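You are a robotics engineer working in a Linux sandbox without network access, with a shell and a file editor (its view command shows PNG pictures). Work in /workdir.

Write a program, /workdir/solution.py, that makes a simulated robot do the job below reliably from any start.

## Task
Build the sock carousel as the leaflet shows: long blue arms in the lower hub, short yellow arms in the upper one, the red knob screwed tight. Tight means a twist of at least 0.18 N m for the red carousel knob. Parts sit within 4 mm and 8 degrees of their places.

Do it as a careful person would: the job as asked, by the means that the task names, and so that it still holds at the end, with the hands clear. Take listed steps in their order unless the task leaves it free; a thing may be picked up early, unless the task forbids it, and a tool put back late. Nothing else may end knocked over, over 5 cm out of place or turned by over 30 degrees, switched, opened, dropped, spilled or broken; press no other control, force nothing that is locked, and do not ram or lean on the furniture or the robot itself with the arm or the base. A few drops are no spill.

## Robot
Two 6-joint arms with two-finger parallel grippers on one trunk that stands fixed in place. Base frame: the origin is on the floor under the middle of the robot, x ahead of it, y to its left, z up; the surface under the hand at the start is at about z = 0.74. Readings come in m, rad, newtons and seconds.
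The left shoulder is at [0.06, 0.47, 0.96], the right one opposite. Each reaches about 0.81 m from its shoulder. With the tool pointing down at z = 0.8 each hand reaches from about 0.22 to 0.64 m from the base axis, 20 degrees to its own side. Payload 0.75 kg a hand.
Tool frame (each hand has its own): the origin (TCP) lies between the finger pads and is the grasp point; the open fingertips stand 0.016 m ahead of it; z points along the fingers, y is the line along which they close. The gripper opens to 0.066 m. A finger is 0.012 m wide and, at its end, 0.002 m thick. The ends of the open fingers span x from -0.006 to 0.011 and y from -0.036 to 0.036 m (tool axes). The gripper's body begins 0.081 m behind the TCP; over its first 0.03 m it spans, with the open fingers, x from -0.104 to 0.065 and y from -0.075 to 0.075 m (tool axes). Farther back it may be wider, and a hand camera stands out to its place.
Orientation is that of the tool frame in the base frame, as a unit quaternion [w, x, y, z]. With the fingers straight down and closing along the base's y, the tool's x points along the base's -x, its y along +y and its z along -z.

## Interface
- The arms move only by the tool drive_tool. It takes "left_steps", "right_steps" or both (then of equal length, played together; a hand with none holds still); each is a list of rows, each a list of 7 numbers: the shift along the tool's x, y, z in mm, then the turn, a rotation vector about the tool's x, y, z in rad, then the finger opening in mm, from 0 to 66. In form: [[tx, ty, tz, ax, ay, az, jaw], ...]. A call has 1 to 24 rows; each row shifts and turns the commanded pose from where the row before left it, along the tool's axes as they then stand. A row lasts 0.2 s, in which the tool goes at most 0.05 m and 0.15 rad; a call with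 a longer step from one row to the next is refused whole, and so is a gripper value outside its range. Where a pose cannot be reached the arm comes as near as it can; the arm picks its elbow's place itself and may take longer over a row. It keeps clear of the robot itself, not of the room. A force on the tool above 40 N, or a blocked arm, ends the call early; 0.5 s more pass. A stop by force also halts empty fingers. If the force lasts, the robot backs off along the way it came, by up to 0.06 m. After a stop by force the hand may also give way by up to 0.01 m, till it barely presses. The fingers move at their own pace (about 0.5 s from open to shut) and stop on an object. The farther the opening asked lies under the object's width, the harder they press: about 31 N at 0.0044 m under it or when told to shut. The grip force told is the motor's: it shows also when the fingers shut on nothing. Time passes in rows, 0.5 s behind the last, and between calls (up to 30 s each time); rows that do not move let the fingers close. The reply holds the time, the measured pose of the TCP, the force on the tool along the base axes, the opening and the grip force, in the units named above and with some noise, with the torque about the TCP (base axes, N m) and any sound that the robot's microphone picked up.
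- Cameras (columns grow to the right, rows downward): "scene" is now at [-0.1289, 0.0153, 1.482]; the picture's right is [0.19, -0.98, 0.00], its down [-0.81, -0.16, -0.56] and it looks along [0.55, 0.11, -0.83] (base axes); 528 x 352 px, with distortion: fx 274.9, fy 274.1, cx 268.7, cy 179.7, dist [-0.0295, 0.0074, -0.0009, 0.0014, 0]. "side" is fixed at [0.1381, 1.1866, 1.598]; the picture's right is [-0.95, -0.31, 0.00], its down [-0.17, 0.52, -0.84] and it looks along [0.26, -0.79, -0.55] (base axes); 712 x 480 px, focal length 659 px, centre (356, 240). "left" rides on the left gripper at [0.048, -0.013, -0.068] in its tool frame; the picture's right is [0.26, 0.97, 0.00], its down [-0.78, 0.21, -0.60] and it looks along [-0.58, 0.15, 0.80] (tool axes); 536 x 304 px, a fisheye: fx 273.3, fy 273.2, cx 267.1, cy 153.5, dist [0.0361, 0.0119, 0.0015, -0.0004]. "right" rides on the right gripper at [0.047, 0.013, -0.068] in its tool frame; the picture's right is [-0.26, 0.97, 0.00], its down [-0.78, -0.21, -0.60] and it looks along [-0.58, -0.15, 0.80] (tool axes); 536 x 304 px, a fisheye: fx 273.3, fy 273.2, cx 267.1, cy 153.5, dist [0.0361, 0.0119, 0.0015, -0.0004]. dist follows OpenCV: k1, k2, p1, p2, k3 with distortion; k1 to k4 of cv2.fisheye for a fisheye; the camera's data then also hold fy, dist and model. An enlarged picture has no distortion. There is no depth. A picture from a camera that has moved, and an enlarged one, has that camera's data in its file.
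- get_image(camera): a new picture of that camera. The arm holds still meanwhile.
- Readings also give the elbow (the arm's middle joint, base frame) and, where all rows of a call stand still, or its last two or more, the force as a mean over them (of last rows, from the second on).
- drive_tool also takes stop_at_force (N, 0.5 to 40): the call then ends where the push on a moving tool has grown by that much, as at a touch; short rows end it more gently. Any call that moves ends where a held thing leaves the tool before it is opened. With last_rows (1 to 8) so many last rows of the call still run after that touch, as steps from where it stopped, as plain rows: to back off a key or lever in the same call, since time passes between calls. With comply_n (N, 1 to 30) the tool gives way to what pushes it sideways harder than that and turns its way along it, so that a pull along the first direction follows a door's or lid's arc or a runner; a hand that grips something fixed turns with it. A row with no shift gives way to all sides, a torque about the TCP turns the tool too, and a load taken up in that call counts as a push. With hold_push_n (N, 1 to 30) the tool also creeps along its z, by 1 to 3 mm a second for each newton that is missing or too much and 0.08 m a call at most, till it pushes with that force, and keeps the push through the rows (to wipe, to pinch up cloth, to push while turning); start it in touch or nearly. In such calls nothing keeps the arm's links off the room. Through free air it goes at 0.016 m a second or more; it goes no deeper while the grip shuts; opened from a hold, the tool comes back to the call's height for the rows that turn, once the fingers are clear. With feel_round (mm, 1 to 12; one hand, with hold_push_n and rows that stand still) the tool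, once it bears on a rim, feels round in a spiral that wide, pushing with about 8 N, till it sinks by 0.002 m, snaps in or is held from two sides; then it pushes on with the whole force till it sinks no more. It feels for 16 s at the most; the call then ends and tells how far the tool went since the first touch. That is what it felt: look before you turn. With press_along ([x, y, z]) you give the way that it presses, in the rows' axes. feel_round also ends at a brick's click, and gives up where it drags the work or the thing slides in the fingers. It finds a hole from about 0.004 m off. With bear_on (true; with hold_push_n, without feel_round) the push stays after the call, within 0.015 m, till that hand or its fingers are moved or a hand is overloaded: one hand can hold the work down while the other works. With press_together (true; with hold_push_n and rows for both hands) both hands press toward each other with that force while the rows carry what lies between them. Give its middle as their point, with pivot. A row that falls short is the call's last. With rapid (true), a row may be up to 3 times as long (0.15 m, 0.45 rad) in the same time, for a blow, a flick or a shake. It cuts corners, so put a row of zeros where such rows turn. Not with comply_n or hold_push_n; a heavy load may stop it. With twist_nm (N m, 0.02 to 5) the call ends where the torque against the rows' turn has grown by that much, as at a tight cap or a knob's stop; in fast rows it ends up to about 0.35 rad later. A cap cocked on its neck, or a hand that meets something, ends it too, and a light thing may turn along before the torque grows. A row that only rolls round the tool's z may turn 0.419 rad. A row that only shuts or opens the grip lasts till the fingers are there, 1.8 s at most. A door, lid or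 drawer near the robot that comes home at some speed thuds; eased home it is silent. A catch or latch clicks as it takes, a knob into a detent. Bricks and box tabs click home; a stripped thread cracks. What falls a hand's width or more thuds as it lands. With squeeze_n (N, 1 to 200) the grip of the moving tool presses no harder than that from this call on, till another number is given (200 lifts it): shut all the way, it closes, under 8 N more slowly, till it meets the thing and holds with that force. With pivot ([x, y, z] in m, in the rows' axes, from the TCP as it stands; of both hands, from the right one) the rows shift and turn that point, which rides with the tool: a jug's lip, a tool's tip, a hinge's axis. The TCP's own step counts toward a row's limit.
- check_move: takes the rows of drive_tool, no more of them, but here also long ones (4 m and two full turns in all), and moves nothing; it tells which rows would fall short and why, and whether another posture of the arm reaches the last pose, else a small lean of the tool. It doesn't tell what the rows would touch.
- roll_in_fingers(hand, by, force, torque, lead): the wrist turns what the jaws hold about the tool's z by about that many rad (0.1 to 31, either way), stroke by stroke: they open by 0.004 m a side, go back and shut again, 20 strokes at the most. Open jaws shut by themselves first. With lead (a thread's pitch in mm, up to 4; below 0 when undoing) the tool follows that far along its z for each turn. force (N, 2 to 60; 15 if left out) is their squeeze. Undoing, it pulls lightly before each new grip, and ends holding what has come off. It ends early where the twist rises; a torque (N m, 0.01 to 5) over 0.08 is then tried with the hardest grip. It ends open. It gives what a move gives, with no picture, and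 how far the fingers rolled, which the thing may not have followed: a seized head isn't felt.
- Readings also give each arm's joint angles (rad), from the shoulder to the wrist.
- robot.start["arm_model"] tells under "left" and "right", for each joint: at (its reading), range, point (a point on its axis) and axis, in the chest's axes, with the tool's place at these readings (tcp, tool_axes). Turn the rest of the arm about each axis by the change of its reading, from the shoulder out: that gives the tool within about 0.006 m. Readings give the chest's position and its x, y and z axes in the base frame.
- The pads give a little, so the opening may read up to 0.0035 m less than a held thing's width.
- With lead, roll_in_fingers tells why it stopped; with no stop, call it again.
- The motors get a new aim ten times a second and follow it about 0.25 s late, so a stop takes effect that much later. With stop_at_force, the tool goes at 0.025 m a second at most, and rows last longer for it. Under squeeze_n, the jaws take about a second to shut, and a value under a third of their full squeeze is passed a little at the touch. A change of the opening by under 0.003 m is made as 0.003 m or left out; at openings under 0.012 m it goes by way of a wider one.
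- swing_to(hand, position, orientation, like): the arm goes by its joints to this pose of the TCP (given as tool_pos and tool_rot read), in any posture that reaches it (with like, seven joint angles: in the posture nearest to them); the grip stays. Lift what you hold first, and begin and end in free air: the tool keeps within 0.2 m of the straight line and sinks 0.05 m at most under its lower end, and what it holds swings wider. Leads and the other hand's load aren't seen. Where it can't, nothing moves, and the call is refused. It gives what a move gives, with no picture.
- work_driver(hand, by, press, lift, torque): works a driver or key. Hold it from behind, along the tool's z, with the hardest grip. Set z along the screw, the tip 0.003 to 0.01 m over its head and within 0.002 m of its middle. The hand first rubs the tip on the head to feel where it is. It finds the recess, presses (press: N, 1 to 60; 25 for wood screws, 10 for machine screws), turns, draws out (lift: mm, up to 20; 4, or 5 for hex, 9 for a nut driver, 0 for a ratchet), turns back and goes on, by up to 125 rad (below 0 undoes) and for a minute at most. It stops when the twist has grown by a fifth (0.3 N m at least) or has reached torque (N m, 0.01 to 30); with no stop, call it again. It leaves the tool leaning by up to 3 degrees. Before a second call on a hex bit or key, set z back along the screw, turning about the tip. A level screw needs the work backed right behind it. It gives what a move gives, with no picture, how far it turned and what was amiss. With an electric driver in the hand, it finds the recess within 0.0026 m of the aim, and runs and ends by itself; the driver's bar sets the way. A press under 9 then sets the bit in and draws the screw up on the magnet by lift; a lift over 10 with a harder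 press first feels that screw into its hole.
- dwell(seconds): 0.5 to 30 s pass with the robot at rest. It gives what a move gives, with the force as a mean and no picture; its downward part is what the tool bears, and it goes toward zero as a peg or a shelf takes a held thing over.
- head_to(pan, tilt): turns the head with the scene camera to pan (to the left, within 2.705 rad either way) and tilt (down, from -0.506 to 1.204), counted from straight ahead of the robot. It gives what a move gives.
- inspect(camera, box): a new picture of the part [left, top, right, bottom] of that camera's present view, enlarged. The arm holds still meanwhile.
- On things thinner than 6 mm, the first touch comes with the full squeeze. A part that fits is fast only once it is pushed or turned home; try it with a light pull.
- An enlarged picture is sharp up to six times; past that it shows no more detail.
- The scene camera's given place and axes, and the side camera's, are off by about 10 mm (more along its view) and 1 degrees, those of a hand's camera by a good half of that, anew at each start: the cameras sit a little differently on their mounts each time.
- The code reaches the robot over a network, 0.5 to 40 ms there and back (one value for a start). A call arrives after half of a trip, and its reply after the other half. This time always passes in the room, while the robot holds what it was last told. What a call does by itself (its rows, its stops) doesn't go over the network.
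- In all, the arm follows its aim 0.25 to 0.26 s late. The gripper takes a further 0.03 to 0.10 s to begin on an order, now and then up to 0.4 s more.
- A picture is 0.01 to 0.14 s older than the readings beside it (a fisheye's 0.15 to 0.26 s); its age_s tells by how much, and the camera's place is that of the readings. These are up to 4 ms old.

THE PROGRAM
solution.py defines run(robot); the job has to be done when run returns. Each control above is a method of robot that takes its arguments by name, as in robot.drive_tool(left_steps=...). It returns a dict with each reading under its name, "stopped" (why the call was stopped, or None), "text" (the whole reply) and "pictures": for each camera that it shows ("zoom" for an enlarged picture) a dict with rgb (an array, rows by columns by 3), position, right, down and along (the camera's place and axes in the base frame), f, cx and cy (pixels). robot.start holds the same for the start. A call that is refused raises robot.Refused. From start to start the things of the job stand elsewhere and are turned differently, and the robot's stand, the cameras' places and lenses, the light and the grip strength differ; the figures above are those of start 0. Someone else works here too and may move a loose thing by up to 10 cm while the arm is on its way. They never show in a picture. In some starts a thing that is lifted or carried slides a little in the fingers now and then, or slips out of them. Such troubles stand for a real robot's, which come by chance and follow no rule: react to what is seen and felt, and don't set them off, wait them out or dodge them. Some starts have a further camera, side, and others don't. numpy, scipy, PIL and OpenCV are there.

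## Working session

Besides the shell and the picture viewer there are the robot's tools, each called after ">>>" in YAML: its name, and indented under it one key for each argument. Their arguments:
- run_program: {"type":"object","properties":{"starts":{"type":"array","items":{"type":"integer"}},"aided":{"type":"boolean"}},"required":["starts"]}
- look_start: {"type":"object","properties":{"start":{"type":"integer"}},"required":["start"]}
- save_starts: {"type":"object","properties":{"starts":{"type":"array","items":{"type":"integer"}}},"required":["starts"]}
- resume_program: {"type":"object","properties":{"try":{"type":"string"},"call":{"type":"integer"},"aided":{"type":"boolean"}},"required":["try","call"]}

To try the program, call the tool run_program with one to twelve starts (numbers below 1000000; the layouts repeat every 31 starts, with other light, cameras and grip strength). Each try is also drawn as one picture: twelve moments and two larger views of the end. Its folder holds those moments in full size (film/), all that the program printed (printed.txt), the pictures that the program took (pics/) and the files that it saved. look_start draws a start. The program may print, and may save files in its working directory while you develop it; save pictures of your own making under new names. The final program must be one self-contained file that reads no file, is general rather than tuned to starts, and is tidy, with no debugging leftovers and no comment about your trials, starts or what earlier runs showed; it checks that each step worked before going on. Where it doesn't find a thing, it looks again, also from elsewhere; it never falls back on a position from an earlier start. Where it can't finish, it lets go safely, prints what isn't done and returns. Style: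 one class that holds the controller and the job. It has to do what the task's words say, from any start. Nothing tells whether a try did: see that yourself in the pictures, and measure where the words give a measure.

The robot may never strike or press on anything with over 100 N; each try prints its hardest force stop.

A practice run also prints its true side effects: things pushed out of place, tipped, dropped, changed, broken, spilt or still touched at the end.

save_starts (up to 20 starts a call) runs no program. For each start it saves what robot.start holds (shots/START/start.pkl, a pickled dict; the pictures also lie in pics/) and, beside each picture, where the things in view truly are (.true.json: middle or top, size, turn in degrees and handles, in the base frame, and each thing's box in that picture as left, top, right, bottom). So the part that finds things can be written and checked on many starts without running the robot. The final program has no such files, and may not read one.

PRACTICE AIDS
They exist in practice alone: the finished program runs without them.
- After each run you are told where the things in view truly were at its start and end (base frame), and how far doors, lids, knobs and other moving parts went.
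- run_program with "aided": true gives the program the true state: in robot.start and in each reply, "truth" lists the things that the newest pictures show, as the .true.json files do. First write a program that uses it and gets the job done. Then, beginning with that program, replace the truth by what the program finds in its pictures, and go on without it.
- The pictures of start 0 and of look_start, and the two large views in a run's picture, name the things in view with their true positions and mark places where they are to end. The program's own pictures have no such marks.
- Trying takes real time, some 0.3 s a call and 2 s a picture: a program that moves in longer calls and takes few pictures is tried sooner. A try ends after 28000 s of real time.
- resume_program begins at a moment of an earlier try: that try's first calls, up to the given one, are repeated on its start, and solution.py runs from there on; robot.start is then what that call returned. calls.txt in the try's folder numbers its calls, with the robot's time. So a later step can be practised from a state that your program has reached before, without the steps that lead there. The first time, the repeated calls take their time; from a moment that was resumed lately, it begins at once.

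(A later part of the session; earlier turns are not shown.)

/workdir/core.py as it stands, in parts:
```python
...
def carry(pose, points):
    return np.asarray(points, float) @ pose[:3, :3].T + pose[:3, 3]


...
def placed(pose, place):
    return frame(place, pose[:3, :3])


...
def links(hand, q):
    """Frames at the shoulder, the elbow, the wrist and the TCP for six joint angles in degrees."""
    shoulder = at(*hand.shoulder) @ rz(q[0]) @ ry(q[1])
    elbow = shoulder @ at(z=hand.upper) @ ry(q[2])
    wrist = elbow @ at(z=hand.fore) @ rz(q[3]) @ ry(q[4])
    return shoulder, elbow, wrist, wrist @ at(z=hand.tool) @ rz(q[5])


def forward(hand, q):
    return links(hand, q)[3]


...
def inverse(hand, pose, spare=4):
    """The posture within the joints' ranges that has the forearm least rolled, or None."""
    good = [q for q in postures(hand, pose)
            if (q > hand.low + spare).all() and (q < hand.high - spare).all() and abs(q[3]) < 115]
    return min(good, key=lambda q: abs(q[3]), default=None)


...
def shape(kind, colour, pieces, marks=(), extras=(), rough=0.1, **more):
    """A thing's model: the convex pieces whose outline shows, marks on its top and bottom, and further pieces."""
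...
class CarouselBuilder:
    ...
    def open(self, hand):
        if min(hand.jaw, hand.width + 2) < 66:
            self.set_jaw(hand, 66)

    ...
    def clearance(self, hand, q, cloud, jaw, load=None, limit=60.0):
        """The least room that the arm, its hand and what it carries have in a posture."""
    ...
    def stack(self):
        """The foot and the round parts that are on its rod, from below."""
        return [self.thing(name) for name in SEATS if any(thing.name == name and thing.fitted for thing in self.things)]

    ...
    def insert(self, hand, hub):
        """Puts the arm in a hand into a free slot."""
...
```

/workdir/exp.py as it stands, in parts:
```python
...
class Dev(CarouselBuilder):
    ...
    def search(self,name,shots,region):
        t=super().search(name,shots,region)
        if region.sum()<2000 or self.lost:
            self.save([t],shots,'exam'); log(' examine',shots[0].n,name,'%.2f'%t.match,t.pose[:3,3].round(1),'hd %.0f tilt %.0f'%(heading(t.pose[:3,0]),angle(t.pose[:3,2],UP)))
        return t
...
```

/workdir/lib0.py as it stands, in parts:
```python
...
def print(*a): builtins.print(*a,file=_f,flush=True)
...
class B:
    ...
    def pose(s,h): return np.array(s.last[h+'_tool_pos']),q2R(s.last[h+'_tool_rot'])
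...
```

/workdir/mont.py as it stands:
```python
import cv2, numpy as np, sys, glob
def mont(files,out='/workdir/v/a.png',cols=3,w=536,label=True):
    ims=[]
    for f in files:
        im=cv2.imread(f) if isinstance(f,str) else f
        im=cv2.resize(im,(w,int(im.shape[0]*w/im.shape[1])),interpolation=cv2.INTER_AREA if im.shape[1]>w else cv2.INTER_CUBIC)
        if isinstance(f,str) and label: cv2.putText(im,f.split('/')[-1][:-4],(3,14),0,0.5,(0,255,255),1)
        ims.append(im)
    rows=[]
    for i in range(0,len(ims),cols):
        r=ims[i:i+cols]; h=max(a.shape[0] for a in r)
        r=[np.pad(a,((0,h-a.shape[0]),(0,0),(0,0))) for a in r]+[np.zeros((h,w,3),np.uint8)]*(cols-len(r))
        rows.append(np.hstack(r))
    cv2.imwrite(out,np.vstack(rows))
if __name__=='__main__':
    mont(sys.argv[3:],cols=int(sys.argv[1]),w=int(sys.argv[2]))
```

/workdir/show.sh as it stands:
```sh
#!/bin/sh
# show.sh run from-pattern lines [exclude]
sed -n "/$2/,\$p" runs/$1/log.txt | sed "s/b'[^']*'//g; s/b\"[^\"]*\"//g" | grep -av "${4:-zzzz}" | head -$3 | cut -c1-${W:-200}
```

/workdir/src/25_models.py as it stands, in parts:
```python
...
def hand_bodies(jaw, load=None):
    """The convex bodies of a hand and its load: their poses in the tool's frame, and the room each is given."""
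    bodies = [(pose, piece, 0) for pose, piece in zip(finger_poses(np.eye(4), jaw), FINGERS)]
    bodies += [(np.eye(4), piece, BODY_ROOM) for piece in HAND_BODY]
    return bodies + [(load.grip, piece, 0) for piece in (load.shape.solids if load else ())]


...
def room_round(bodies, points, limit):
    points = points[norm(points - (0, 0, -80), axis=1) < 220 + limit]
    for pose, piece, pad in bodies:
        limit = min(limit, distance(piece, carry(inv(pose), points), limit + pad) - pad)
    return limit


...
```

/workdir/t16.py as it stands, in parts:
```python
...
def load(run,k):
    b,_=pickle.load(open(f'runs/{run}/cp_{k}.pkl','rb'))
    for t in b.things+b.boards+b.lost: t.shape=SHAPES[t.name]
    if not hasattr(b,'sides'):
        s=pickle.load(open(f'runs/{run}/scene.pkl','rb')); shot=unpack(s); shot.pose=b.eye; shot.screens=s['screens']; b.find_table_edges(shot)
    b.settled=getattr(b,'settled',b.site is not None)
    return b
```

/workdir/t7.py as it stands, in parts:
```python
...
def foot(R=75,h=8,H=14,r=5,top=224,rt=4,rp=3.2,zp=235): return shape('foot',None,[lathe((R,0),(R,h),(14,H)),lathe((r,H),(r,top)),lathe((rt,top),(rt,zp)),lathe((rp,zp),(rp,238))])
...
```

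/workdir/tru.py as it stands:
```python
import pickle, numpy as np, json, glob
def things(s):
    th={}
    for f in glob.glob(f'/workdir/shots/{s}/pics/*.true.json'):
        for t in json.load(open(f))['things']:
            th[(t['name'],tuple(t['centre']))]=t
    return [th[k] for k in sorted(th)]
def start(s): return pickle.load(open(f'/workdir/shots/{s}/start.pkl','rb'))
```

```bash
cd /workdir; W=210 ./show.sh 028_start70 "observe .149." 22 "creep"; cd runs/028_start70; cp ../028_start63/069_arm.jpg /tmp/a69.jpg; cp ../028_start63/081_arm.jpg /tmp/a81.jpg;  python3 ../../mont.py 3 560 139* 140_arm.jpg 149_obs.jpg /tmp/a69.jpg /tmp/a81.jpg; grep -a -n "swing_to\|drive_tool" calls.txt | sed -n '1,3p' | cut -c1-200
```

```text
 observe [149] True 0.87 0.74 [0.78] part [-1.   0.   0.9 -0.   1.4 -0. ] work [ 7.9 10.5 -0.6] [ -1.9   2.1 -19.9] cam [ 5.3  1.1 -1.9] sep 0 tip [10.7 14.3 -2.9]
PRINT Setback: a straight move is out of reach. ['add_arm', 'insert', 'enter', 'align', 'glide']
  glide right [407.  51. 997.] miss [-0.8 -0.1 -1.5] [-0.  -0.2 -0. ] q [ 54.  40.  59.  13.  40. 162.] F [0.3, 0.2, -4.2] w 6.7
 refused swing_to it found no way there; nothing moved
 refused right [ 54.  40.  59.  13.  40. 162.] -> [ 24.  19. 101. -19.  12.   0.] [ 532. -278.  965.] room 60 other [-45.   7. 105.  -5.  29.  34.]
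 refused swing_to it found no way there; nothing moved
 refused right [ 24.  19. 101. -19.  12.   1.] -> [  -8.   27.  126.  -71.  -27. -140.] [ 454. -439.  824.] room 50 other [-45.   7. 105.  -5.  29.  34.]
 refused swing_to it found no way there; nothing moved
 refused right [ 24.  19. 101. -19.  12.   1.] -> [  8.  23. 113. -45.  -7. -69.] [ 530. -386.  895.] room 60 other [-45.   7. 105.  -5.  29.  34.]
 refused swing_to it found no way there; nothing moved
 refused right [  8.  23. 113. -44.  -7. -71.] -> [  -8.   27.  126.  -71.  -27. -140.] [ 454. -439.  824.] room 50 other [-45.   7. 105.  -5.  29.  34.]
  glide right [ 454. -439.  786.] miss [ 1.7 -1.   0.9] [-0.2  0.2  0. ] q [  -8.   34.  125.  -58.  -30. -155.] F [-4.7, 0.2, 4.4] w 6.7
 sink False 13.7 of 25.0 extra calls -2
  glide right [ 424. -455.  807.] miss [ 0.1 -0.8  1.7] [-0.3  0.1  0.1] q [ -12.   28.  131.  -67.  -31. -150.] F [5.2, -0.7, -5.8] w 17.7
PUT yellow arm [ 488. -418.  761.] tilt 1
 locate 150 foot 0.68 65 [426.53 105.32 740.3 ] [ -8.06 -10.2    0.3    0.07   0.06  -0.  ]
 find_turn 151 [0.29 0.96 0.96 0.98 0.77 0.41] [67.6 68.  68.  68.6 67.4 68.9]
 find_turn 153 [0.74 1.  ] [7.3 6.4]
 examine 155 yellow arm 0.96 [ 489.4 -418.2  757.4] hd -150 tilt 3
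plan yellow arm [ 489. -418.  757.] ('right', 'right', (38, 4.7, 45, 0), (38, 4.7, 45, 0), 'room 8.0 cost 27', array([  -7.,   38.,  125.,  -54.,  -30., -159.])) 0.5s
 locate 157 arm 0.91 100 [ 488.61 -418.06  757.42] [ 0.61 -0.47 -0.03 -0.01  0.   -0.15]
  glide right [ 452. -439.  788.] miss [ 1.  -0.4 -0.3] [-0.1  0.1 -0. ] q [  -7.   33.  125.  -60.  -27. -152.] F [-5.1, 1.2, 4.4] w 27.8
1:1 0.8 s swing_to
2:2 1.5 s swing_to
3:3 3.5 s swing_to[ WARN:0@0.006] global loadsave.cpp:275 findDecoder imread_('139*'): can't open/read file: check file path/integrity
Traceback (most recent call last):
  File "/workdir/runs/028_start70/../../mont.py", line 16, in <module>
    mont(sys.argv[3:],cols=int(sys.argv[1]),w=int(sys.argv[2]))
    ~~~~^^^^^^^^^^^^^^^^^^^^^^^^^^^^^^^^^^^^^^^^^^^^^^^^^^^^^^^
  File "/workdir/runs/028_start70/../../mont.py", line 6, in mont
    im=cv2.resize(im,(w,int(im.shape[0]*w/im.shape[1])),interpolation=cv2.INTER_AREA if im.shape[1]>w else cv2.INTER_CUBIC)
                            ^^^^^^^^
AttributeError: 'NoneType' object has no attribute 'shape'
```

View /workdir/v/a.png

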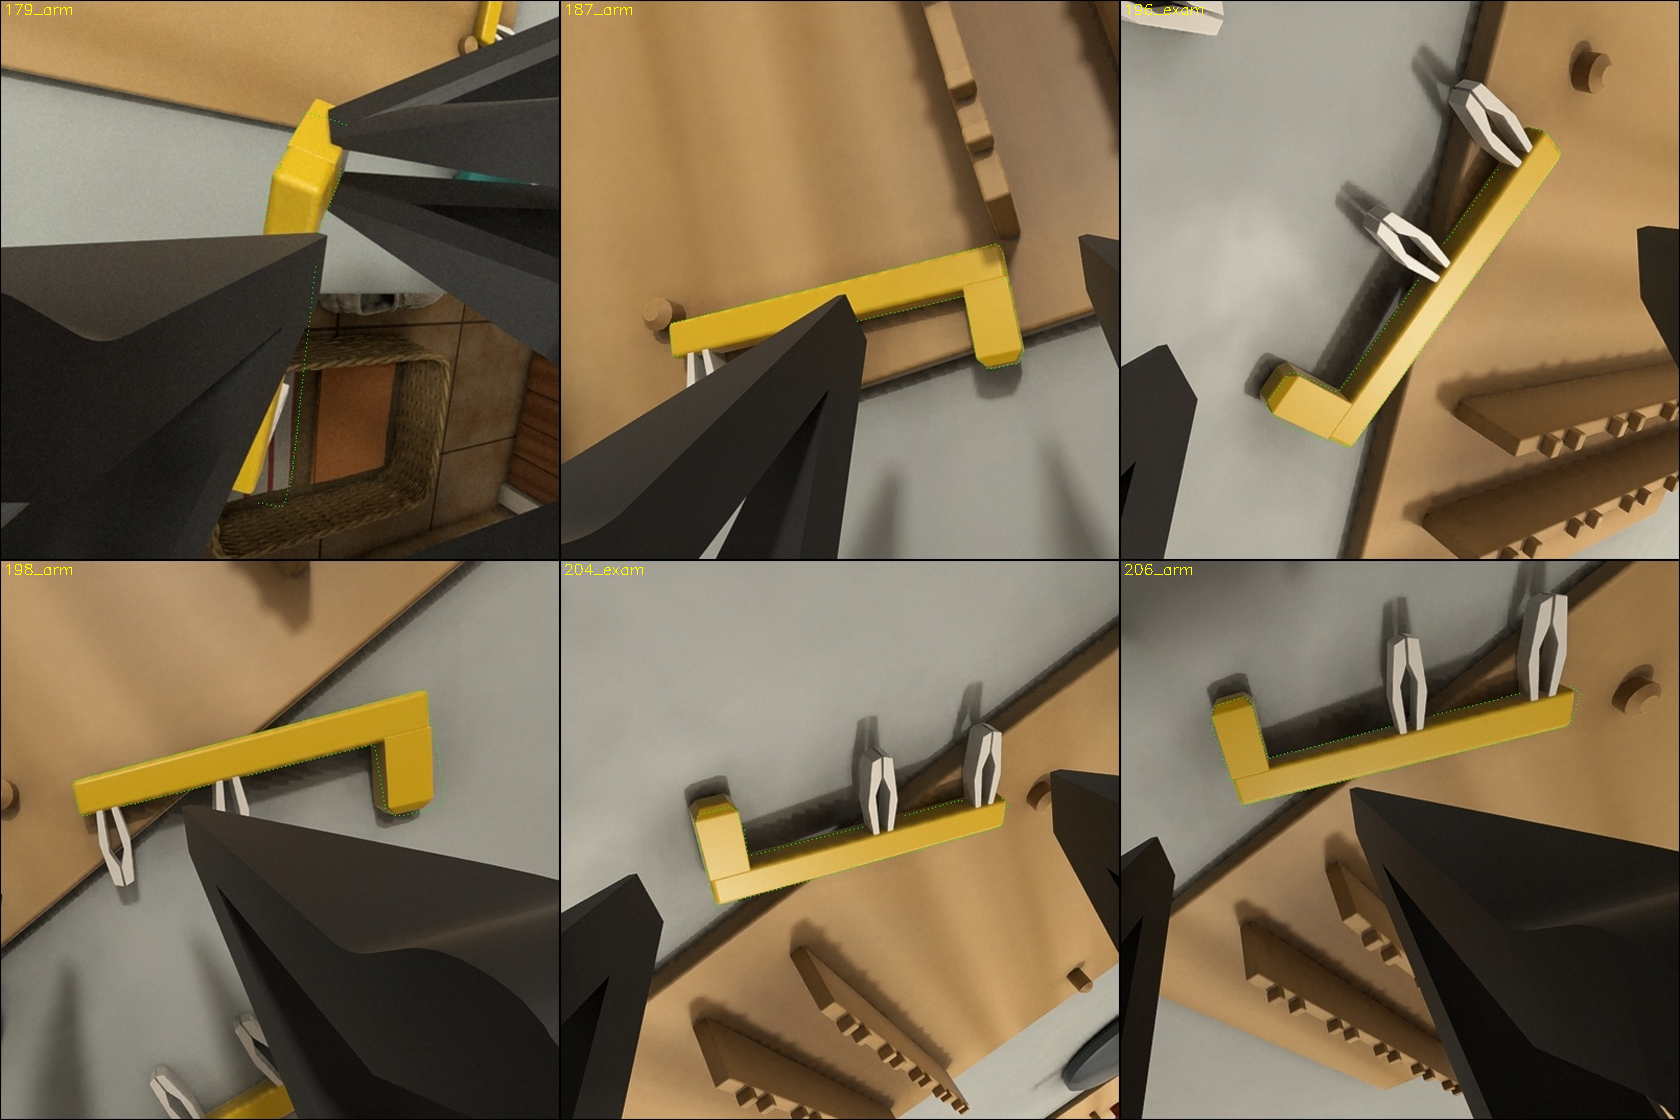

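```bash
cd /workdir/runs/028_start70; python3 ../../mont.py 2 700 140_arm.jpg 149_obs.jpg /tmp/a69.jpg /tmp/a81.jpg;  W=210; sed -n '/locate 140/,/PRINT/p' log.txt | cut -c1-150; grep -a "height\|^confirm\|^STEP" log.txt | sed -n '20,40p' | cut -c1-140
```

```text
 locate 140 arm 0.84 53 [419.11 -77.27 894.56] [ 0.88  1.57  0.24 -1.65  1.04 -0.73]
  glide left [405. -32. 985.] miss [ 0.8  0.6 -5.1] [-0.2 -0.3  0.1] q [ -61.   46.   45.   18.   63. -117.] F [7.5, -13.4, 3.8] w 27.8
  creep [ 1.2 -0.1 -9.8] cmd [  2.    0.2 -13.2] -> [ 0.7  0.6 -5.2] F [6.9, -11.5, 7.3]
  creep [ 0.5  1.  -6.4] cmd [ 0.5  1.  -5.6] -> [ 0.2  1.  -4.5] F [5.2, -10.7, 7.0]
  creep [  0.2   1.1 -12.6] cmd [  0.2   1.1 -12.6] -> [ 0.5  1.  -8.8] F [4.7, -9.1, 11.0]
  creep [ 0.4  1.2 -9.9] cmd [  0.4   1.2 -10.1] -> [ 0.7  0.4 -6.4] F [5.0, -9.7, 13.2]
  creep [  0.7   0.4 -13.4] cmd [  0.8   0.4 -19.5] -> [-0.6  1.4 -5.8] F [3.0, -7.0, 17.4]
  creep [-0.6  1.4 -6.8] cmd [-0.6  1.4 -5.1] -> [-0.4  1.3 -4.9] F [2.7, -7.3, 18.2]
  creep [-0.4  1.3 -4.9] cmd [-0.4  1.3 -4.9] -> [-0.7  0.2 -2.5] F [2.1, -6.1, 17.0]
  creep [-0.7  0.2 -2.5] cmd [-3.  -1.4 -3.3] -> [-1.1 -0.4 -1. ] F [2.9, -5.6, 17.7]
  jaw left (0, 200) 0.0 25.9 [-1.  2. -8.]
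  glide left [ 405.  -35. 1005.] miss [ 0.8  0.  -0.2] [-0.2 -0.3  0. ] q [ -61.   47.   41.   18.   67. -118.] F [-8.1, 13.8, -3.4] w 28.1
PRINT Setback: the yellow arm was missed. ['add_arm', 'fetch', 'hand_over', 'take']
 height 95 blue arm 1.2 [0.63 0.67] cam [-1.1 -3.4  1.9]
confirm blue arm True
STEP 8 arm 5 of the blue hub
 height 106 blue arm 1.8 [0.91 0.9 ] cam [-4.3 -6.5 -0.8]
confirm blue arm True
STEP 9 the spool
 height 115 spool -0.1 [0.78 0.47] cam [ 4.8  2.3 -4.3]
confirm spool True
STEP 10 the yellow hub
 height 123 yellow hub -0.5 [0.96 0.81] cam [ 5.4  3.4 -7.8]
confirm yellow hub True
STEP 11 arm 1 of the yellow hub
 height 135 yellow arm 1.0 [0.87 0.89] cam [-4.5  1.2  2.8]
confirm yellow arm True
STEP 12 arm 2 of the yellow hub
 height 163 yellow arm 0.9 [0.91 0.94] cam [ 2.8  2.5 -2.2]
confirm yellow arm True
STEP 13 arm 3 of the yellow hub
 height 174 yellow arm 1.5 [1.  0.9] cam [-8.4 -0.3 -1.1]
confirm yellow arm True
STEP 14 arm 4 of the yellow hub
```

View /workdir/v/a.png

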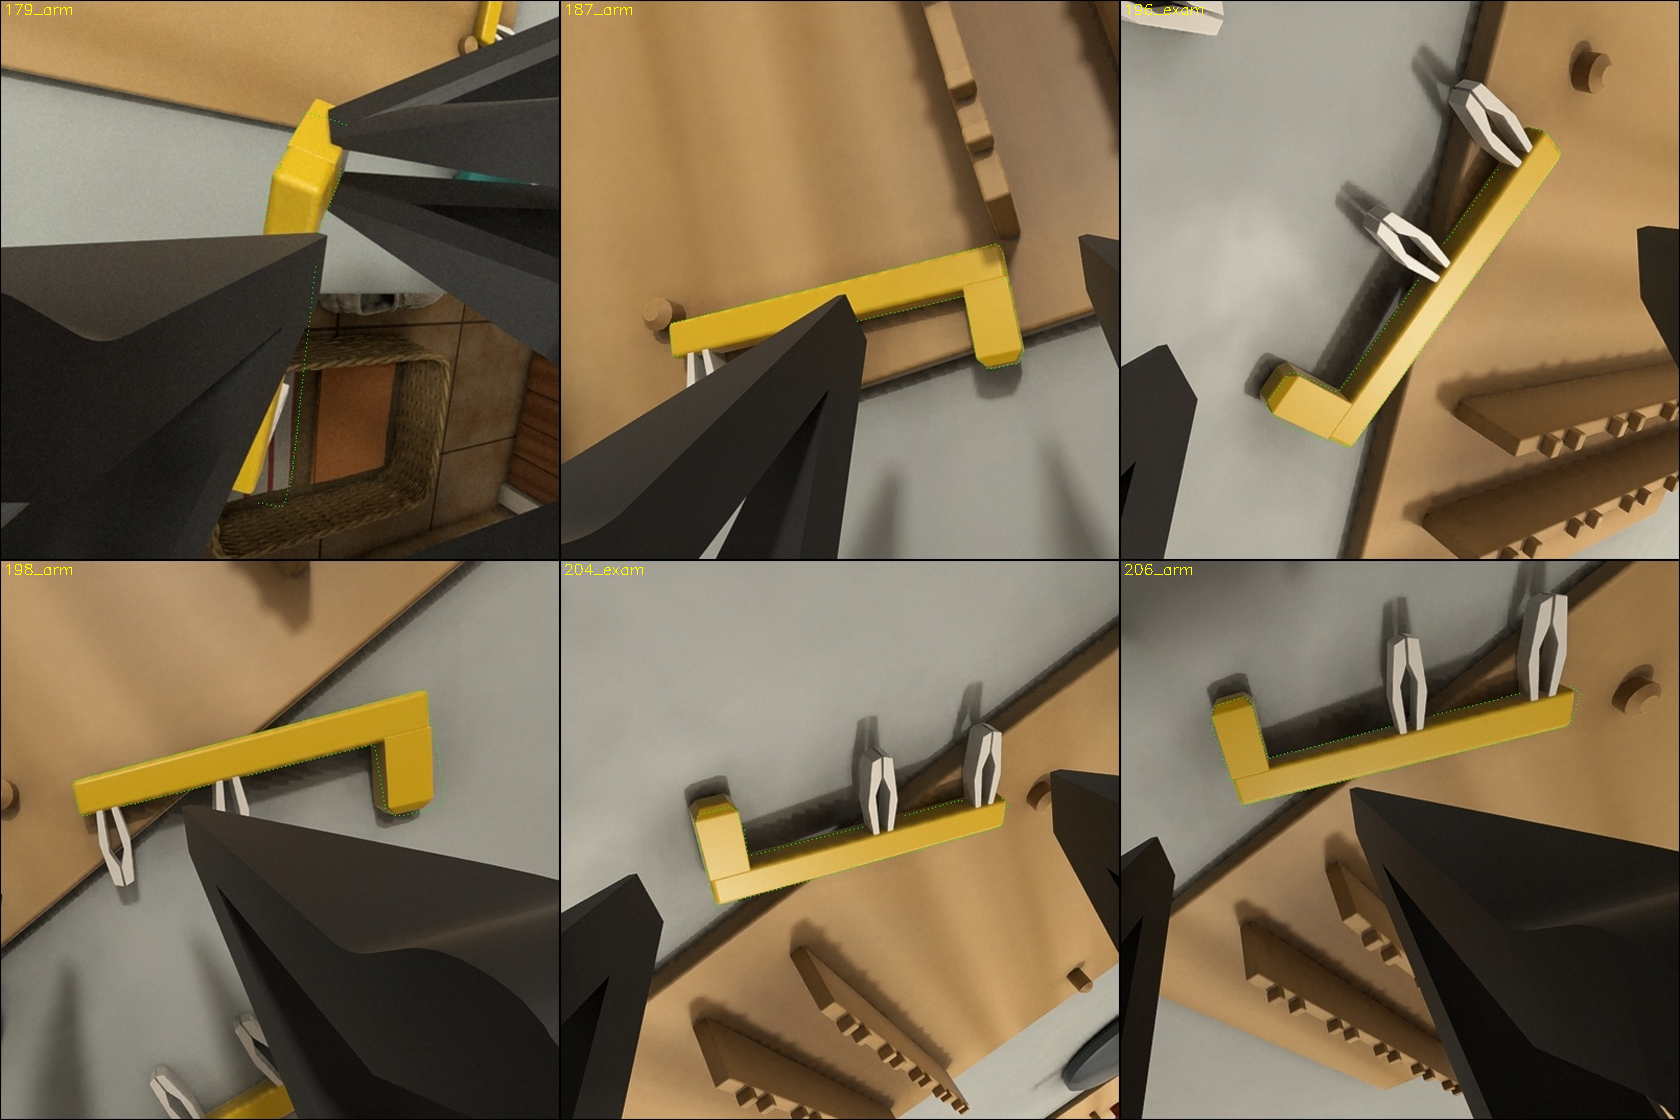

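```bash
cd /workdir; cat dev.py | head -70; cat t16.py; python3 - <<'E'
import pickle,numpy as np,sys
sys.path.insert(0,'/workdir')
from exp import *
np.set_printoptions(precision=1,suppress=True)
o=pickle.load(open('runs/028_start70/obs_149.pkl','rb'))
print(o['part'][1],o['work'][1],o['shots'][0].keys())
E
```

```text
"dev wrapper: logging, picture saving"
import sys,time,pickle,os,traceback; sys.path.insert(0,'/workdir')
from core import *
import core
np.set_printoptions(precision=2,suppress=True,linewidth=170)
_f=None
def log(*a):
    global _f
    if _f is None: _f=open('log.txt','a')
    print(*a,file=_f,flush=True)
class Spy:
    def __init__(s,robot): s._r=robot; s.start=robot.start; s.Refused=robot.Refused; s.n=0; s.truth={}; s.real=0; s.t0=time.time(); s.keep(robot.start); s.last_pic=None
    def keep(s,r):
        if r.get('truth') : s.last_truth=r['truth']
    def __getattr__(s,name):
        f=getattr(s._r,name)
        def call(**k):
            t=time.time(); s.n+=1
            try: r=f(**k)
            except Exception as e: log(' refused',name,str(e)[:150]); raise
            s.real+=time.time()-t; s.keep(r)
            if name=='inspect': s.last_pic=r['pictures']['zoom']
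            if r.get('stopped'): log('STOP',name,r['stopped'])
            txt=[l for l in r['text'].split('\n') if not l.startswith(('time','left_','right_','chest','head pan','zoom','truth')) and 'joints allow' not in l]
            if txt and name!='inspect' and name!='get_image': log('TEXT',s.n,name,' | '.join(txt)[:400])
            return r
        return call
def draw(things,shot,im=None,col=(0,255,0)):
    if im is None: im=shot.rgb[...,::-1].astype(np.uint8).copy()
    for t in things:
        e=outline(t,shot,[o for o in things if o is not t],4)
        for u in pixels(shot,carry(t.pose,e.points)): cv2.circle(im,tuple(np.round(u).astype(int)),0,col,-1)
    return im
def pack(shot): return dict(rgb=shot.rgb.astype(np.uint8),f=shot.f,centre=shot.centre,pose=shot.pose,hand=getattr(getattr(shot,'hand',None),'name',None),read=getattr(shot,'read',None))
def unpack(d):
    s=shot_from(dict(rgb=d['rgb'],f=d['f'],cx=d['centre'][0]+.5,cy=d['centre'][1]+.5),d['pose']); s.name=d['hand']; s.read=d['read']; return s
NAMES={'carousel foot':'foot','white carousel post':'post','blue hub':'blue hub','yellow hub':'yellow hub','long blue peg arm':'blue arm','short yellow peg arm':'yellow arm','white flanged spool':'spool','teal hub cover':'cover'}
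def from_truth(ts):
    out=[]
    for t in ts:
        if t['name'] not in NAMES: continue
        n=NAMES[t['name']]; S=SHAPES[n]
        out.append(Record(name=n,shape=S,truth=t,pose=at(*np.array(t['centre'])*1000)@rz(t['yaw'])@(rx(t['tilt']) if t['tilt']>45 else np.eye(4))@at(*-S.middle)))
    return out
from exp import *
core.print=print
def load(run,k):
    b,_=pickle.load(open(f'runs/{run}/cp_{k}.pkl','rb'))
    for t in b.things+b.boards+b.lost: t.shape=SHAPES[t.name]
    if not hasattr(b,'sides'):
        s=pickle.load(open(f'runs/{run}/scene.pkl','rb')); shot=unpack(s); shot.pose=b.eye; shot.screens=s['screens']; b.find_table_edges(shot)
    b.settled=getattr(b,'settled',b.site is not None)
    return b
[[ -0.4   0.9   0.  424. ]
 [ -0.9  -0.4   0.   85.7]
 [  0.   -0.    1.  958.2]
 [  0.    0.    0.    1. ]] [[  0.9  -0.5  -0.  426.7]
 [  0.5   0.9   0.  105. ]
 [ -0.   -0.    1.  915.4]
 [  0.    0.    0.    1. ]] dict_keys(['rgb', 'f', 'centre', 'pose', 'hand', 'read', 'doubt', 'screens'])
```

```bash
cd /workdir; for d in runs/02[678]_start*; do awk -v d=$d '/^enter/{m=1;r=0;n=$3" "$4;next} m&&/refused swing/{r++} m&&/^ observe/{s=$0; sub(/.*tip \[/,"",s); sub(/\]/,"",s); split(s,a," "); print a[3], a[1], a[2], r, substr(d,6), n, $2,$3; m=0}' $d/log.txt; done | sort -n | awk 'NR<=14||NR%25==0'; python3 - <<'E'
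from t16 import *
b=load('028_start74',4); h=b.left
print(b.foot.pose[:3,3])
core_=np.vstack([carry(p.pose,p.shape.points) for p in b.stack()])
q=np.array([-45,46,68,45,35,-67.]); T=placed(forward(h,q),[552,101,908])
for dz in (0,-10,-13,-16,-20):
    qq=inverse(h,at(z=dz)@T); _,e,w,t=links(h,qq)
    print(dz,qq.round(),'clear %.1f'%b.clearance(h,qq,core_,18,None,30),'bodies %.1f'%room_round(hand_bodies(18),carry(inv(t),core_),40),'rod top in tool',carry(inv(t),carry(b.foot.pose,238*UP)).round(),'in wrist',carry(inv(w),carry(b.foot.pose,238*UP)).round(),h.tool)
E
```

```text
-9.3 18.8 -10.3 0 027_start24 blue arm [82] True
-4.1 7.5 1.8 0 028_start64 blue arm [50] False
-2.9 10.7 14.3 5 028_start70 yellow arm [149] True
-0.8 5.5 -1.2 0 028_start68 blue arm [91] False
1.3 3.8 0. 3 027_start66 blue arm [98] True
3.5 8.3 1. 0 027_start75 yellow arm [180] True
6.3 1. -0.3 0 027_start75 blue arm [110] True
8.4 3. -3.4 0 028_start73 blue arm [95] True
9.9 0. -8.4 0 028_start76 blue arm [94] True
10.2 -4.9 3.6 0 027_start22 cover cost=6.0 [209] True
13.1 3.1 -1.9 0 028_start68 knob cost=1.0 [223] True
14. 4.7 3.8 0 028_start68 post cost=6.0 [35] True
14.3 5.2 2.4 0 028_start68 blue arm [60] True
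14.6 4.9 3.5 0 027_start65 blue hub [39] True
19. 1. -0.9 0 027_start67 yellow arm [189] True
21.5 -3.6 3.9 0 028_start64 blue arm [73] True
22.8 3.9 -2.2 0 027_start22 yellow hub [150] True
23.8 2.8 3.8 0 027_start65 blue arm [82] True
24.6 2.4 -1.2 0 027_start22 blue arm [116] True
25.3 -3.1 0. 0 028_start62 blue arm [50] True
26.4 -15.1 2.1 2 028_start63 post cost=21.0 [35] True
27.4 -3.9 0.3 0 028_start63 cover cost=9.0 [188] True
28.8 -9.2 -3. 2 028_start71 yellow arm [135] True
[441.32 115.39 737.41]
0 [-44.  46.  69.  45.  34. -67.] clear -7.1 bodies -7.1 rod top in tool [  31.   -6. -127.] in wrist [  7. -31.  73.] 199.71214284564687
-10 [-44.  47.  69.  47.  33. -69.] clear -13.7 bodies -13.7 rod top in tool [  24.   -6. -134.] in wrist [  3. -25.  66.] 199.71214284564687
-13 [-44.  47.  69.  47.  33. -69.] clear -15.8 bodies -15.8 rod top in tool [  22.   -6. -136.] in wrist [  2. -23.  63.] 199.71214284564687
-16 [-44.  47.  70.  48.  33. -70.] clear -17.9 bodies -17.9 rod top in tool [  20.   -7. -138.] in wrist [  1. -21.  61.] 199.71214284564687
-20 [-44.  48.  70.  48.  32. -71.] clear -20.8 bodies -20.8 rod top in tool [  17.   -7. -141.] in wrist [ -1. -18.  59.] 199.71214284564687
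```

```bash
cd /workdir; cat > st2.py <<'E'
import re,glob
import numpy as np
R=[]
for d in sorted(glob.glob('runs/02[678]_start*')):
    m=0
    L=open(d+'/log.txt',errors='ignore').read().split('\n')
    for i,l in enumerate(L):
        if l.startswith('enter'): m=1;e=l;ref=0;prev=[x for x in L[max(0,i-6):i] if 'glide' in x][-1:]
        elif m and 'refused swing' in l: ref+=1
        elif m and l.startswith(' observe'):
            m=0
            g=lambda k:np.array(re.search(k+r' \[(.*?)\]',l).group(1).split(),float)
            if ' True ' in l: R.append((g('tip')[2]+g('work')[2]-g('part')[2],g('work')[2],g('part')[2],ref,d[5:],e[:110]))
R.sort()
for r in R[:12]+R[-3:]: print('%.1f w%.1f p%.1f'%r[:3],*r[3:])
print(len(R),np.percentile([r[0] for r in R],[5,25,50,75,95]))
E
python3 st2.py
```

```text
-4.4 w-0.6 p0.9 5 028_start70 enter right yellow arm cost=10.0 heading=-115.0 q=[ 54.  39.  63.  14.  34. 161.] low=[ 54.  41.  68.  17.  27
-0.8 w-0.6 p-9.1 0 027_start24 enter left blue arm cost=10.0 heading=116.0 q=[ -48.   43.   66.  -12.   42. -157.] low=[ -48.   47.   69.  -1
0.8 w-1.7 p1.0 0 027_start75 enter right yellow arm cost=16.0 heading=-144.0 q=[  64.   42.   47.   -7.   77. -151.] low=[  64.   43.   55.
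2.0 w0.8 p0.1 3 027_start66 enter right blue arm cost=11.0 heading=-110.0 q=[ 54.  53.  47.  11.  50. 159.] low=[ 54.  56.  51.  12.  44. 
6.7 w-3.5 p0.0 0 027_start22 enter right cover cost=6.0 q=[ 39.  23.  75.  11.  54. 154.] fall=6 low=[ 39.  26.  82.  13.  44. 152.]
7.5 w-0.1 p-1.3 0 027_start75 enter left blue arm cost=14.0 heading=158.0 q=[-61.  29.  83.  11.  57. 136.] low=[-61.  33.  87.  12.  50. 13
18.8 w0.4 p-0.7 0 028_start73 enter left blue arm cost=12.0 heading=99.0 q=[ -49.   55.   44.  -19.   56. -141.] low=[ -49.   57.   48.  -20
19.2 w0.4 p0.1 1 027_start66 enter left yellow arm cost=16.0 heading=-28.0 q=[-44.  44.  45.   4.  77. -16.] low=[-44.  44.  52.   4.  69. 
20.1 w1.9 p-0.1 0 027_start24 enter right yellow hub cost=2.0 q=[47. 35. 58. -1. 54.  3.] fall=0 low=[47. 39. 70. -2. 39.  4.]
20.2 w-0.6 p2.4 0 027_start66 enter left blue arm cost=14.0 heading=102.0 q=[-32.  26.  92. -31.  45.  66.] low=[-32.  31.  95. -36.  38.  7
20.3 w1.3 p0.0 0 027_start67 enter left yellow arm cost=17.0 heading=99.0 q=[-19.  17.  96. -50.  55.  88.] low=[-19.  21. 100. -55.  50.  
20.4 w6.6 p-0.7 0 028_start68 enter left knob cost=1.0 q=[-45.  25.  71.  -0.  60.   0.] fall=0 low=[-45.  26.  76.  -0.  53.   0.]
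29.0 w1.5 p0.8 1 027_start65 enter right spool cost=21.0 q=[ 62.  52.  41. -32.  31.  36.] fall=6 low=[ 62.  59.  54. -69.  17.  75.]
29.3 w0.6 p-0.8 0 027_start24 enter left blue arm cost=14.0 heading=147.0 q=[-57.  51.  45.   7.  69. 154.] low=[-57.  53.  50.   7.  62. 15
30.7 w-3.8 p0.7 1 028_start74 enter right blue arm cost=14.0 heading=-105.0 q=[ 50.  51.  56.  31.  35. 135.] low=[ 50.  54.  59.  37.  30. 
221 [20.4 22.8 24.7 25.8 28. ]
```

```bash
cd /workdir; for s in 64 71 74; do grep -a -B16 "cannot be handed" runs/028_start$s/log.txt | grep -av creep | cut -c1-200; grep -a -B60 "cannot be handed" runs/028_start$s/log.txt | grep -a "^STEP"; done; cat dry.py | head -60
```

```text
 sink True 4.4 of 5.0 extra calls 0
  glide right [373.  38. 970.] miss [-0.5 -0.3 -1.4] [0.1 0.4 0. ] q [57. 36. 71.  5. 33. -6.] F [5.7, 9.0, -1.3] w 65.9
 height 129 yellow hub 0.3 [0.9  0.82] cam [ 4.4  7.1 -3.9]
confirm yellow hub True
CHECKPOINT 10 call 801 t 1029.1 real 2388 cpu 182 mem 318
STEP 11 arm 1 of the yellow hub
 examine 130 yellow arm 0.73 [ 515.3 -205.5  769.5] hd 4 tilt 1
plan yellow arm [ 515. -206.  769.] ('right', 'left', (46, 4.7, -30, 0), (72, 4.7, 60, 0), 'room 6.0 cost 47', array([ 33.,  52.,  77., -29.,  27.,  53.])) 11.6s
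 locate 132 arm 0.99 164 [ 515.07 -206.36  769.5 ] [-0.28 -0.8   0.02  0.    0.    0.06]
  glide right [ 557. -204.  806.] miss [ 0.4 -0.4 -0.7] [ 0.  -0.1  0. ] q [ 33.  49.  77. -26.  30.  49.] F [1.7, 0.9, 3.3] w 28.1
  jaw right (0, 200) 6.8 33.5 [ 0.1  0.3 -0.3]
  glide right [ 558. -203.  830.] miss [-0.2  0.6  1.7] [-0.3 -0.  -0. ] q [ 33.  47.  76. -25.  32.  48.] F [0.3, -1.2, -5.9] w 6.8
PRINT Setback: the yellow arm cannot be handed over. ['add_arm', 'fetch', 'hand_over', 'meeting']
STEP 10 the yellow hub
STEP 11 arm 1 of the yellow hub
  glide right [416.  81. 970.] miss [-0.5 -1.2 -0.7] [0.1 0.4 0. ] q [ 56.  44.  62.   8.  23. -10.] F [8.2, 11.8, 0.0] w 65.9
 height 123 yellow hub 0.4 [0.95 0.8 ] cam [ 3.2  4.4 -1.4]
confirm yellow hub True
CHECKPOINT 10 call 780 t 978.1 real 2225 cpu 187 mem 391
STEP 11 arm 1 of the yellow hub
 examine 124 yellow arm 0.72 [ 579.8 -192.9  773.2] hd 1 tilt 1
plan yellow arm [ 580. -193.  773.] ('right', 'left', (46, 4.7, -45, 180), (72, 4.7, 30, 180), 'room 1.4 cost 57', array([ 33.,  60.,  69., -66.,  24., -91.])) 8.6s
 locate 126 arm 0.84 78 [ 580.09 -193.87  773.23] [ 0.25 -0.94  0.02 -0.    0.01  0.29]
  glide right [ 617. -193.  806.] miss [ 0.6  0.5 -0.3] [0.1 0.3 0.1] q [ 33.  57.  70. -60.  25. -97.] F [-7.6, -3.9, 2.7] w 28.0
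  jaw right (0, 200) 6.9 33.0 [1.2 0.1 0.3]
  glide right [ 619. -193.  830.] miss [-0.1  0.6 -0. ] [ 0.1 -0.1 -0.1] q [  33.   54.   69.  -56.   27. -103.] F [1.6, 0.4, -4.4] w 6.9
PRINT Setback: the yellow arm cannot be handed over. ['add_arm', 'fetch', 'hand_over', 'meeting']
STEP 10 the yellow hub
STEP 11 arm 1 of the yellow hub
TEXT 1068 swing_to hardest press of base, trunk or arm so far: 47 N | stops so far: 1
TEXT 1069 swing_to hardest press of base, trunk or arm so far: 47 N | stops so far: 1
TEXT 1070 dwell hardest press of base, trunk or arm so far: 47 N | stops so far: 1
 locate 168 arm 0.93 145 [ 556.57 -262.7   770.52] [ 0.05 -0.23  0.    0.   -0.   -0.08]
TEXT 1072 drive_tool hardest press of base, trunk or arm so far: 47 N | stops so far: 1
  glide right [ 599. -261.  807.] miss [-0.4  0.1 -1.7] [ 0.1  0.3 -0. ] q [ 25.  51.  73. -22.  29.  39.] F [2.8, 2.4, 2.9] w 28.1
TEXT 1073 drive_tool hardest press of base, trunk or arm so far: 47 N | stops so far: 1
TEXT 1074 drive_tool hardest press of base, trunk or arm so far: 47 N | stops so far: 1
TEXT 1075 drive_tool hardest press of base, trunk or arm so far: 47 N | stops so far: 1
TEXT 1076 drive_tool hardest press of base, trunk or arm so far: 47 N | stops so far: 1
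  jaw right (0, 200) 6.8 33.3 [1.2 0.4 0.8]
TEXT 1077 drive_tool hardest press of base, trunk or arm so far: 47 N | stops so far: 1
  glide right [ 600. -260.  831.] miss [0.4 0.2 1.2] [ 0.1 -0.2 -0. ] q [ 25.  49.  72. -19.  33.  35.] F [-1.8, -1.0, -5.4] w 6.8
PRINT Setback: the yellow arm cannot be handed over. ['add_arm', 'fetch', 'hand_over', 'meeting']
STEP 13 arm 3 of the yellow hub
"kinematic dry run of the whole job from a surveyed state"
from t16 import *
import exp,dev,resource
out=[]
def say(*a): out.append(' '.join(str(x) for x in a)); V and print(*a,flush=True)
V=os.environ.get('V')
core.print=lambda *a: say('PRINT',*a,[f.name for f in traceback.extract_tb(sys.exc_info()[2]) if f.filename.endswith('core.py')][1:] if sys.exc_info()[0] else '')
class Refused(Exception): pass
class Dry(CarouselBuilder):
    swings=0
    def put(self,hand,q): hand.read=q-hand.offset; hand.aim=q; self.update(hand)
    def swing(self,hand,q): self.put(hand,q); self.swings+=1
    def follow(self,hand,path,free=True): self.put(hand,path[-1])
    def shift(self,hand,v,pitch=4):
        o=postures(hand,at(*v)@hand.pose)
        if not o: raise RuntimeError('shift out of reach')
        self.put(hand,min(o,key=lambda q:np.abs(q-hand.q).max()))
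    def creep(self,hand,point,target,pitch=4): self.shift(hand,target-carry(hand.pose,point)); return np.zeros(3)
    def set_jaw(self,hand,o,squeeze=200): hand.jaw=o; hand.width=o or getattr(self,'w',0); self.w=0
    def take(self,thing,plan,*a):
        g=plan.grasp; V and say('  take',thing.name,plan.hand.name,g.style[:4],'extra',g.cost,'room %.1f cost %.0f'%(plan.room,plan.cost),plan.q.round())
        if g.cost>5: say('awk',thing.name,g.style[:3],g.cost)
        self.gw=g.width-1; super().take(thing,plan,*a)
    def approach(self,hand,tool,via): r=super().approach(hand,tool,via); self.w=self.gw; return r
    def relax(self,hand): pass
    def rest(self): pass
    def glance(self,*a): pass
    def measure_grip(self,*a): pass
    def find_foot(self,*a): pass
    def snap(self,hand,*a): return Record(pose=hand.pose@hand.mount,screens=[])
    def overview(self,*a): return Record(pose=self.eye,screens=[])
    def search(self,name,shots,region): return Record(match=1,pose=self.ex.pose)
    def examine(self,t): self.ex=t; return super().examine(t)
    def observe(self,*a): return True
    def height_of(self,part,task,shot): part.pose=task.place(); return 5 if part.shape.kind=='arm' and not part.fitted and len(task.base.arms) in (1,4) else 0
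    def find_turn(self,hand,hub): self.set_jaw(hand,66)
    def turn_hub(self,hub,turn): say('turn%s%.0f'%(hub.name[0],turn)); super().turn_hub(hub,turn)
    def hand_over(self,g,t,later):
        say('HO',g.held.name); look=self.look; self.look=lambda *a,**k: look(*a,**k) and None
        try: super().hand_over(g,t,later)
        finally: del self.look
    def sink(self,h,tip,steps,*a,**k): return super().sink(h,tip,steps,*a,**k) if len(steps)!=7 or steps[0]!=5 else super().sink(h,tip,[12],*a,**k) and False
    def put_down(self,hand): t=hand.held; super().put_down(hand); say('PUT',t.name,t.pose[:3,3].round())
    def refit(self,*a): pass
    def grip_knob(self,h,*a): self.gw=self.w=28; sj=self.set_jaw; self.set_jaw=lambda h,o: (setattr(self,'w',28),sj(h,o)); super().grip_knob(h,*a); del self.set_jaw
    def roll(self,h,*a,**k): self.reply={h.name+'_wrist_torque':[0,0,1]}; return bool(k)
    def choose_site(self): s=super().choose_site(); say('site',self.foot.pose[:2,3].round(),s[:2].round(),'edge %.0f'%(s[0]-self.front[0]),[int(norm((s-h.shoulder)[:2])) for h in self.hands]); return s
    def checkpoint(self,f):
        for t in self.things: t.task=None
        pickle.dump((self,0),open(f,'wb'))
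def dry(run,tag):
    b=load(run,tag); b.__class__=Dry; b.robot=Record(Refused=Refused); b.sag=0; b.troubles=(RuntimeError,); b.site=getattr(b,'site',None); [setattr(t,'proud',0) for t in b.things]; out.clear(); t0=time.process_time(); T=[]
    try:
        for k,step in enumerate(b.steps()):
            if k<=(0 if tag=="new" else int(tag)-(int(tag)>0 and int(run[:3])<28)): continue
            t=time.process_time(); V and say('STEP',k); b.persist(*step[1:]); T.append(round(time.process_time()-t))
    except Exception as e: say('FAILED at',k,e if isinstance(e,RuntimeError) else traceback.format_exc()); b.checkpoint(f'runs/{run}/cp_dry.pkl')
    print(run,'%.0fs %dMB'%(time.process_time()-t0,resource.getrusage(0).ru_maxrss//1024),T,'swings',b.swings,'' if V else '; '.join(out),flush=True)
if __name__=='__main__':
    for r in sys.argv[1:]: r,_,tag=r.partition(':'); dry(r,tag or 'new')
```

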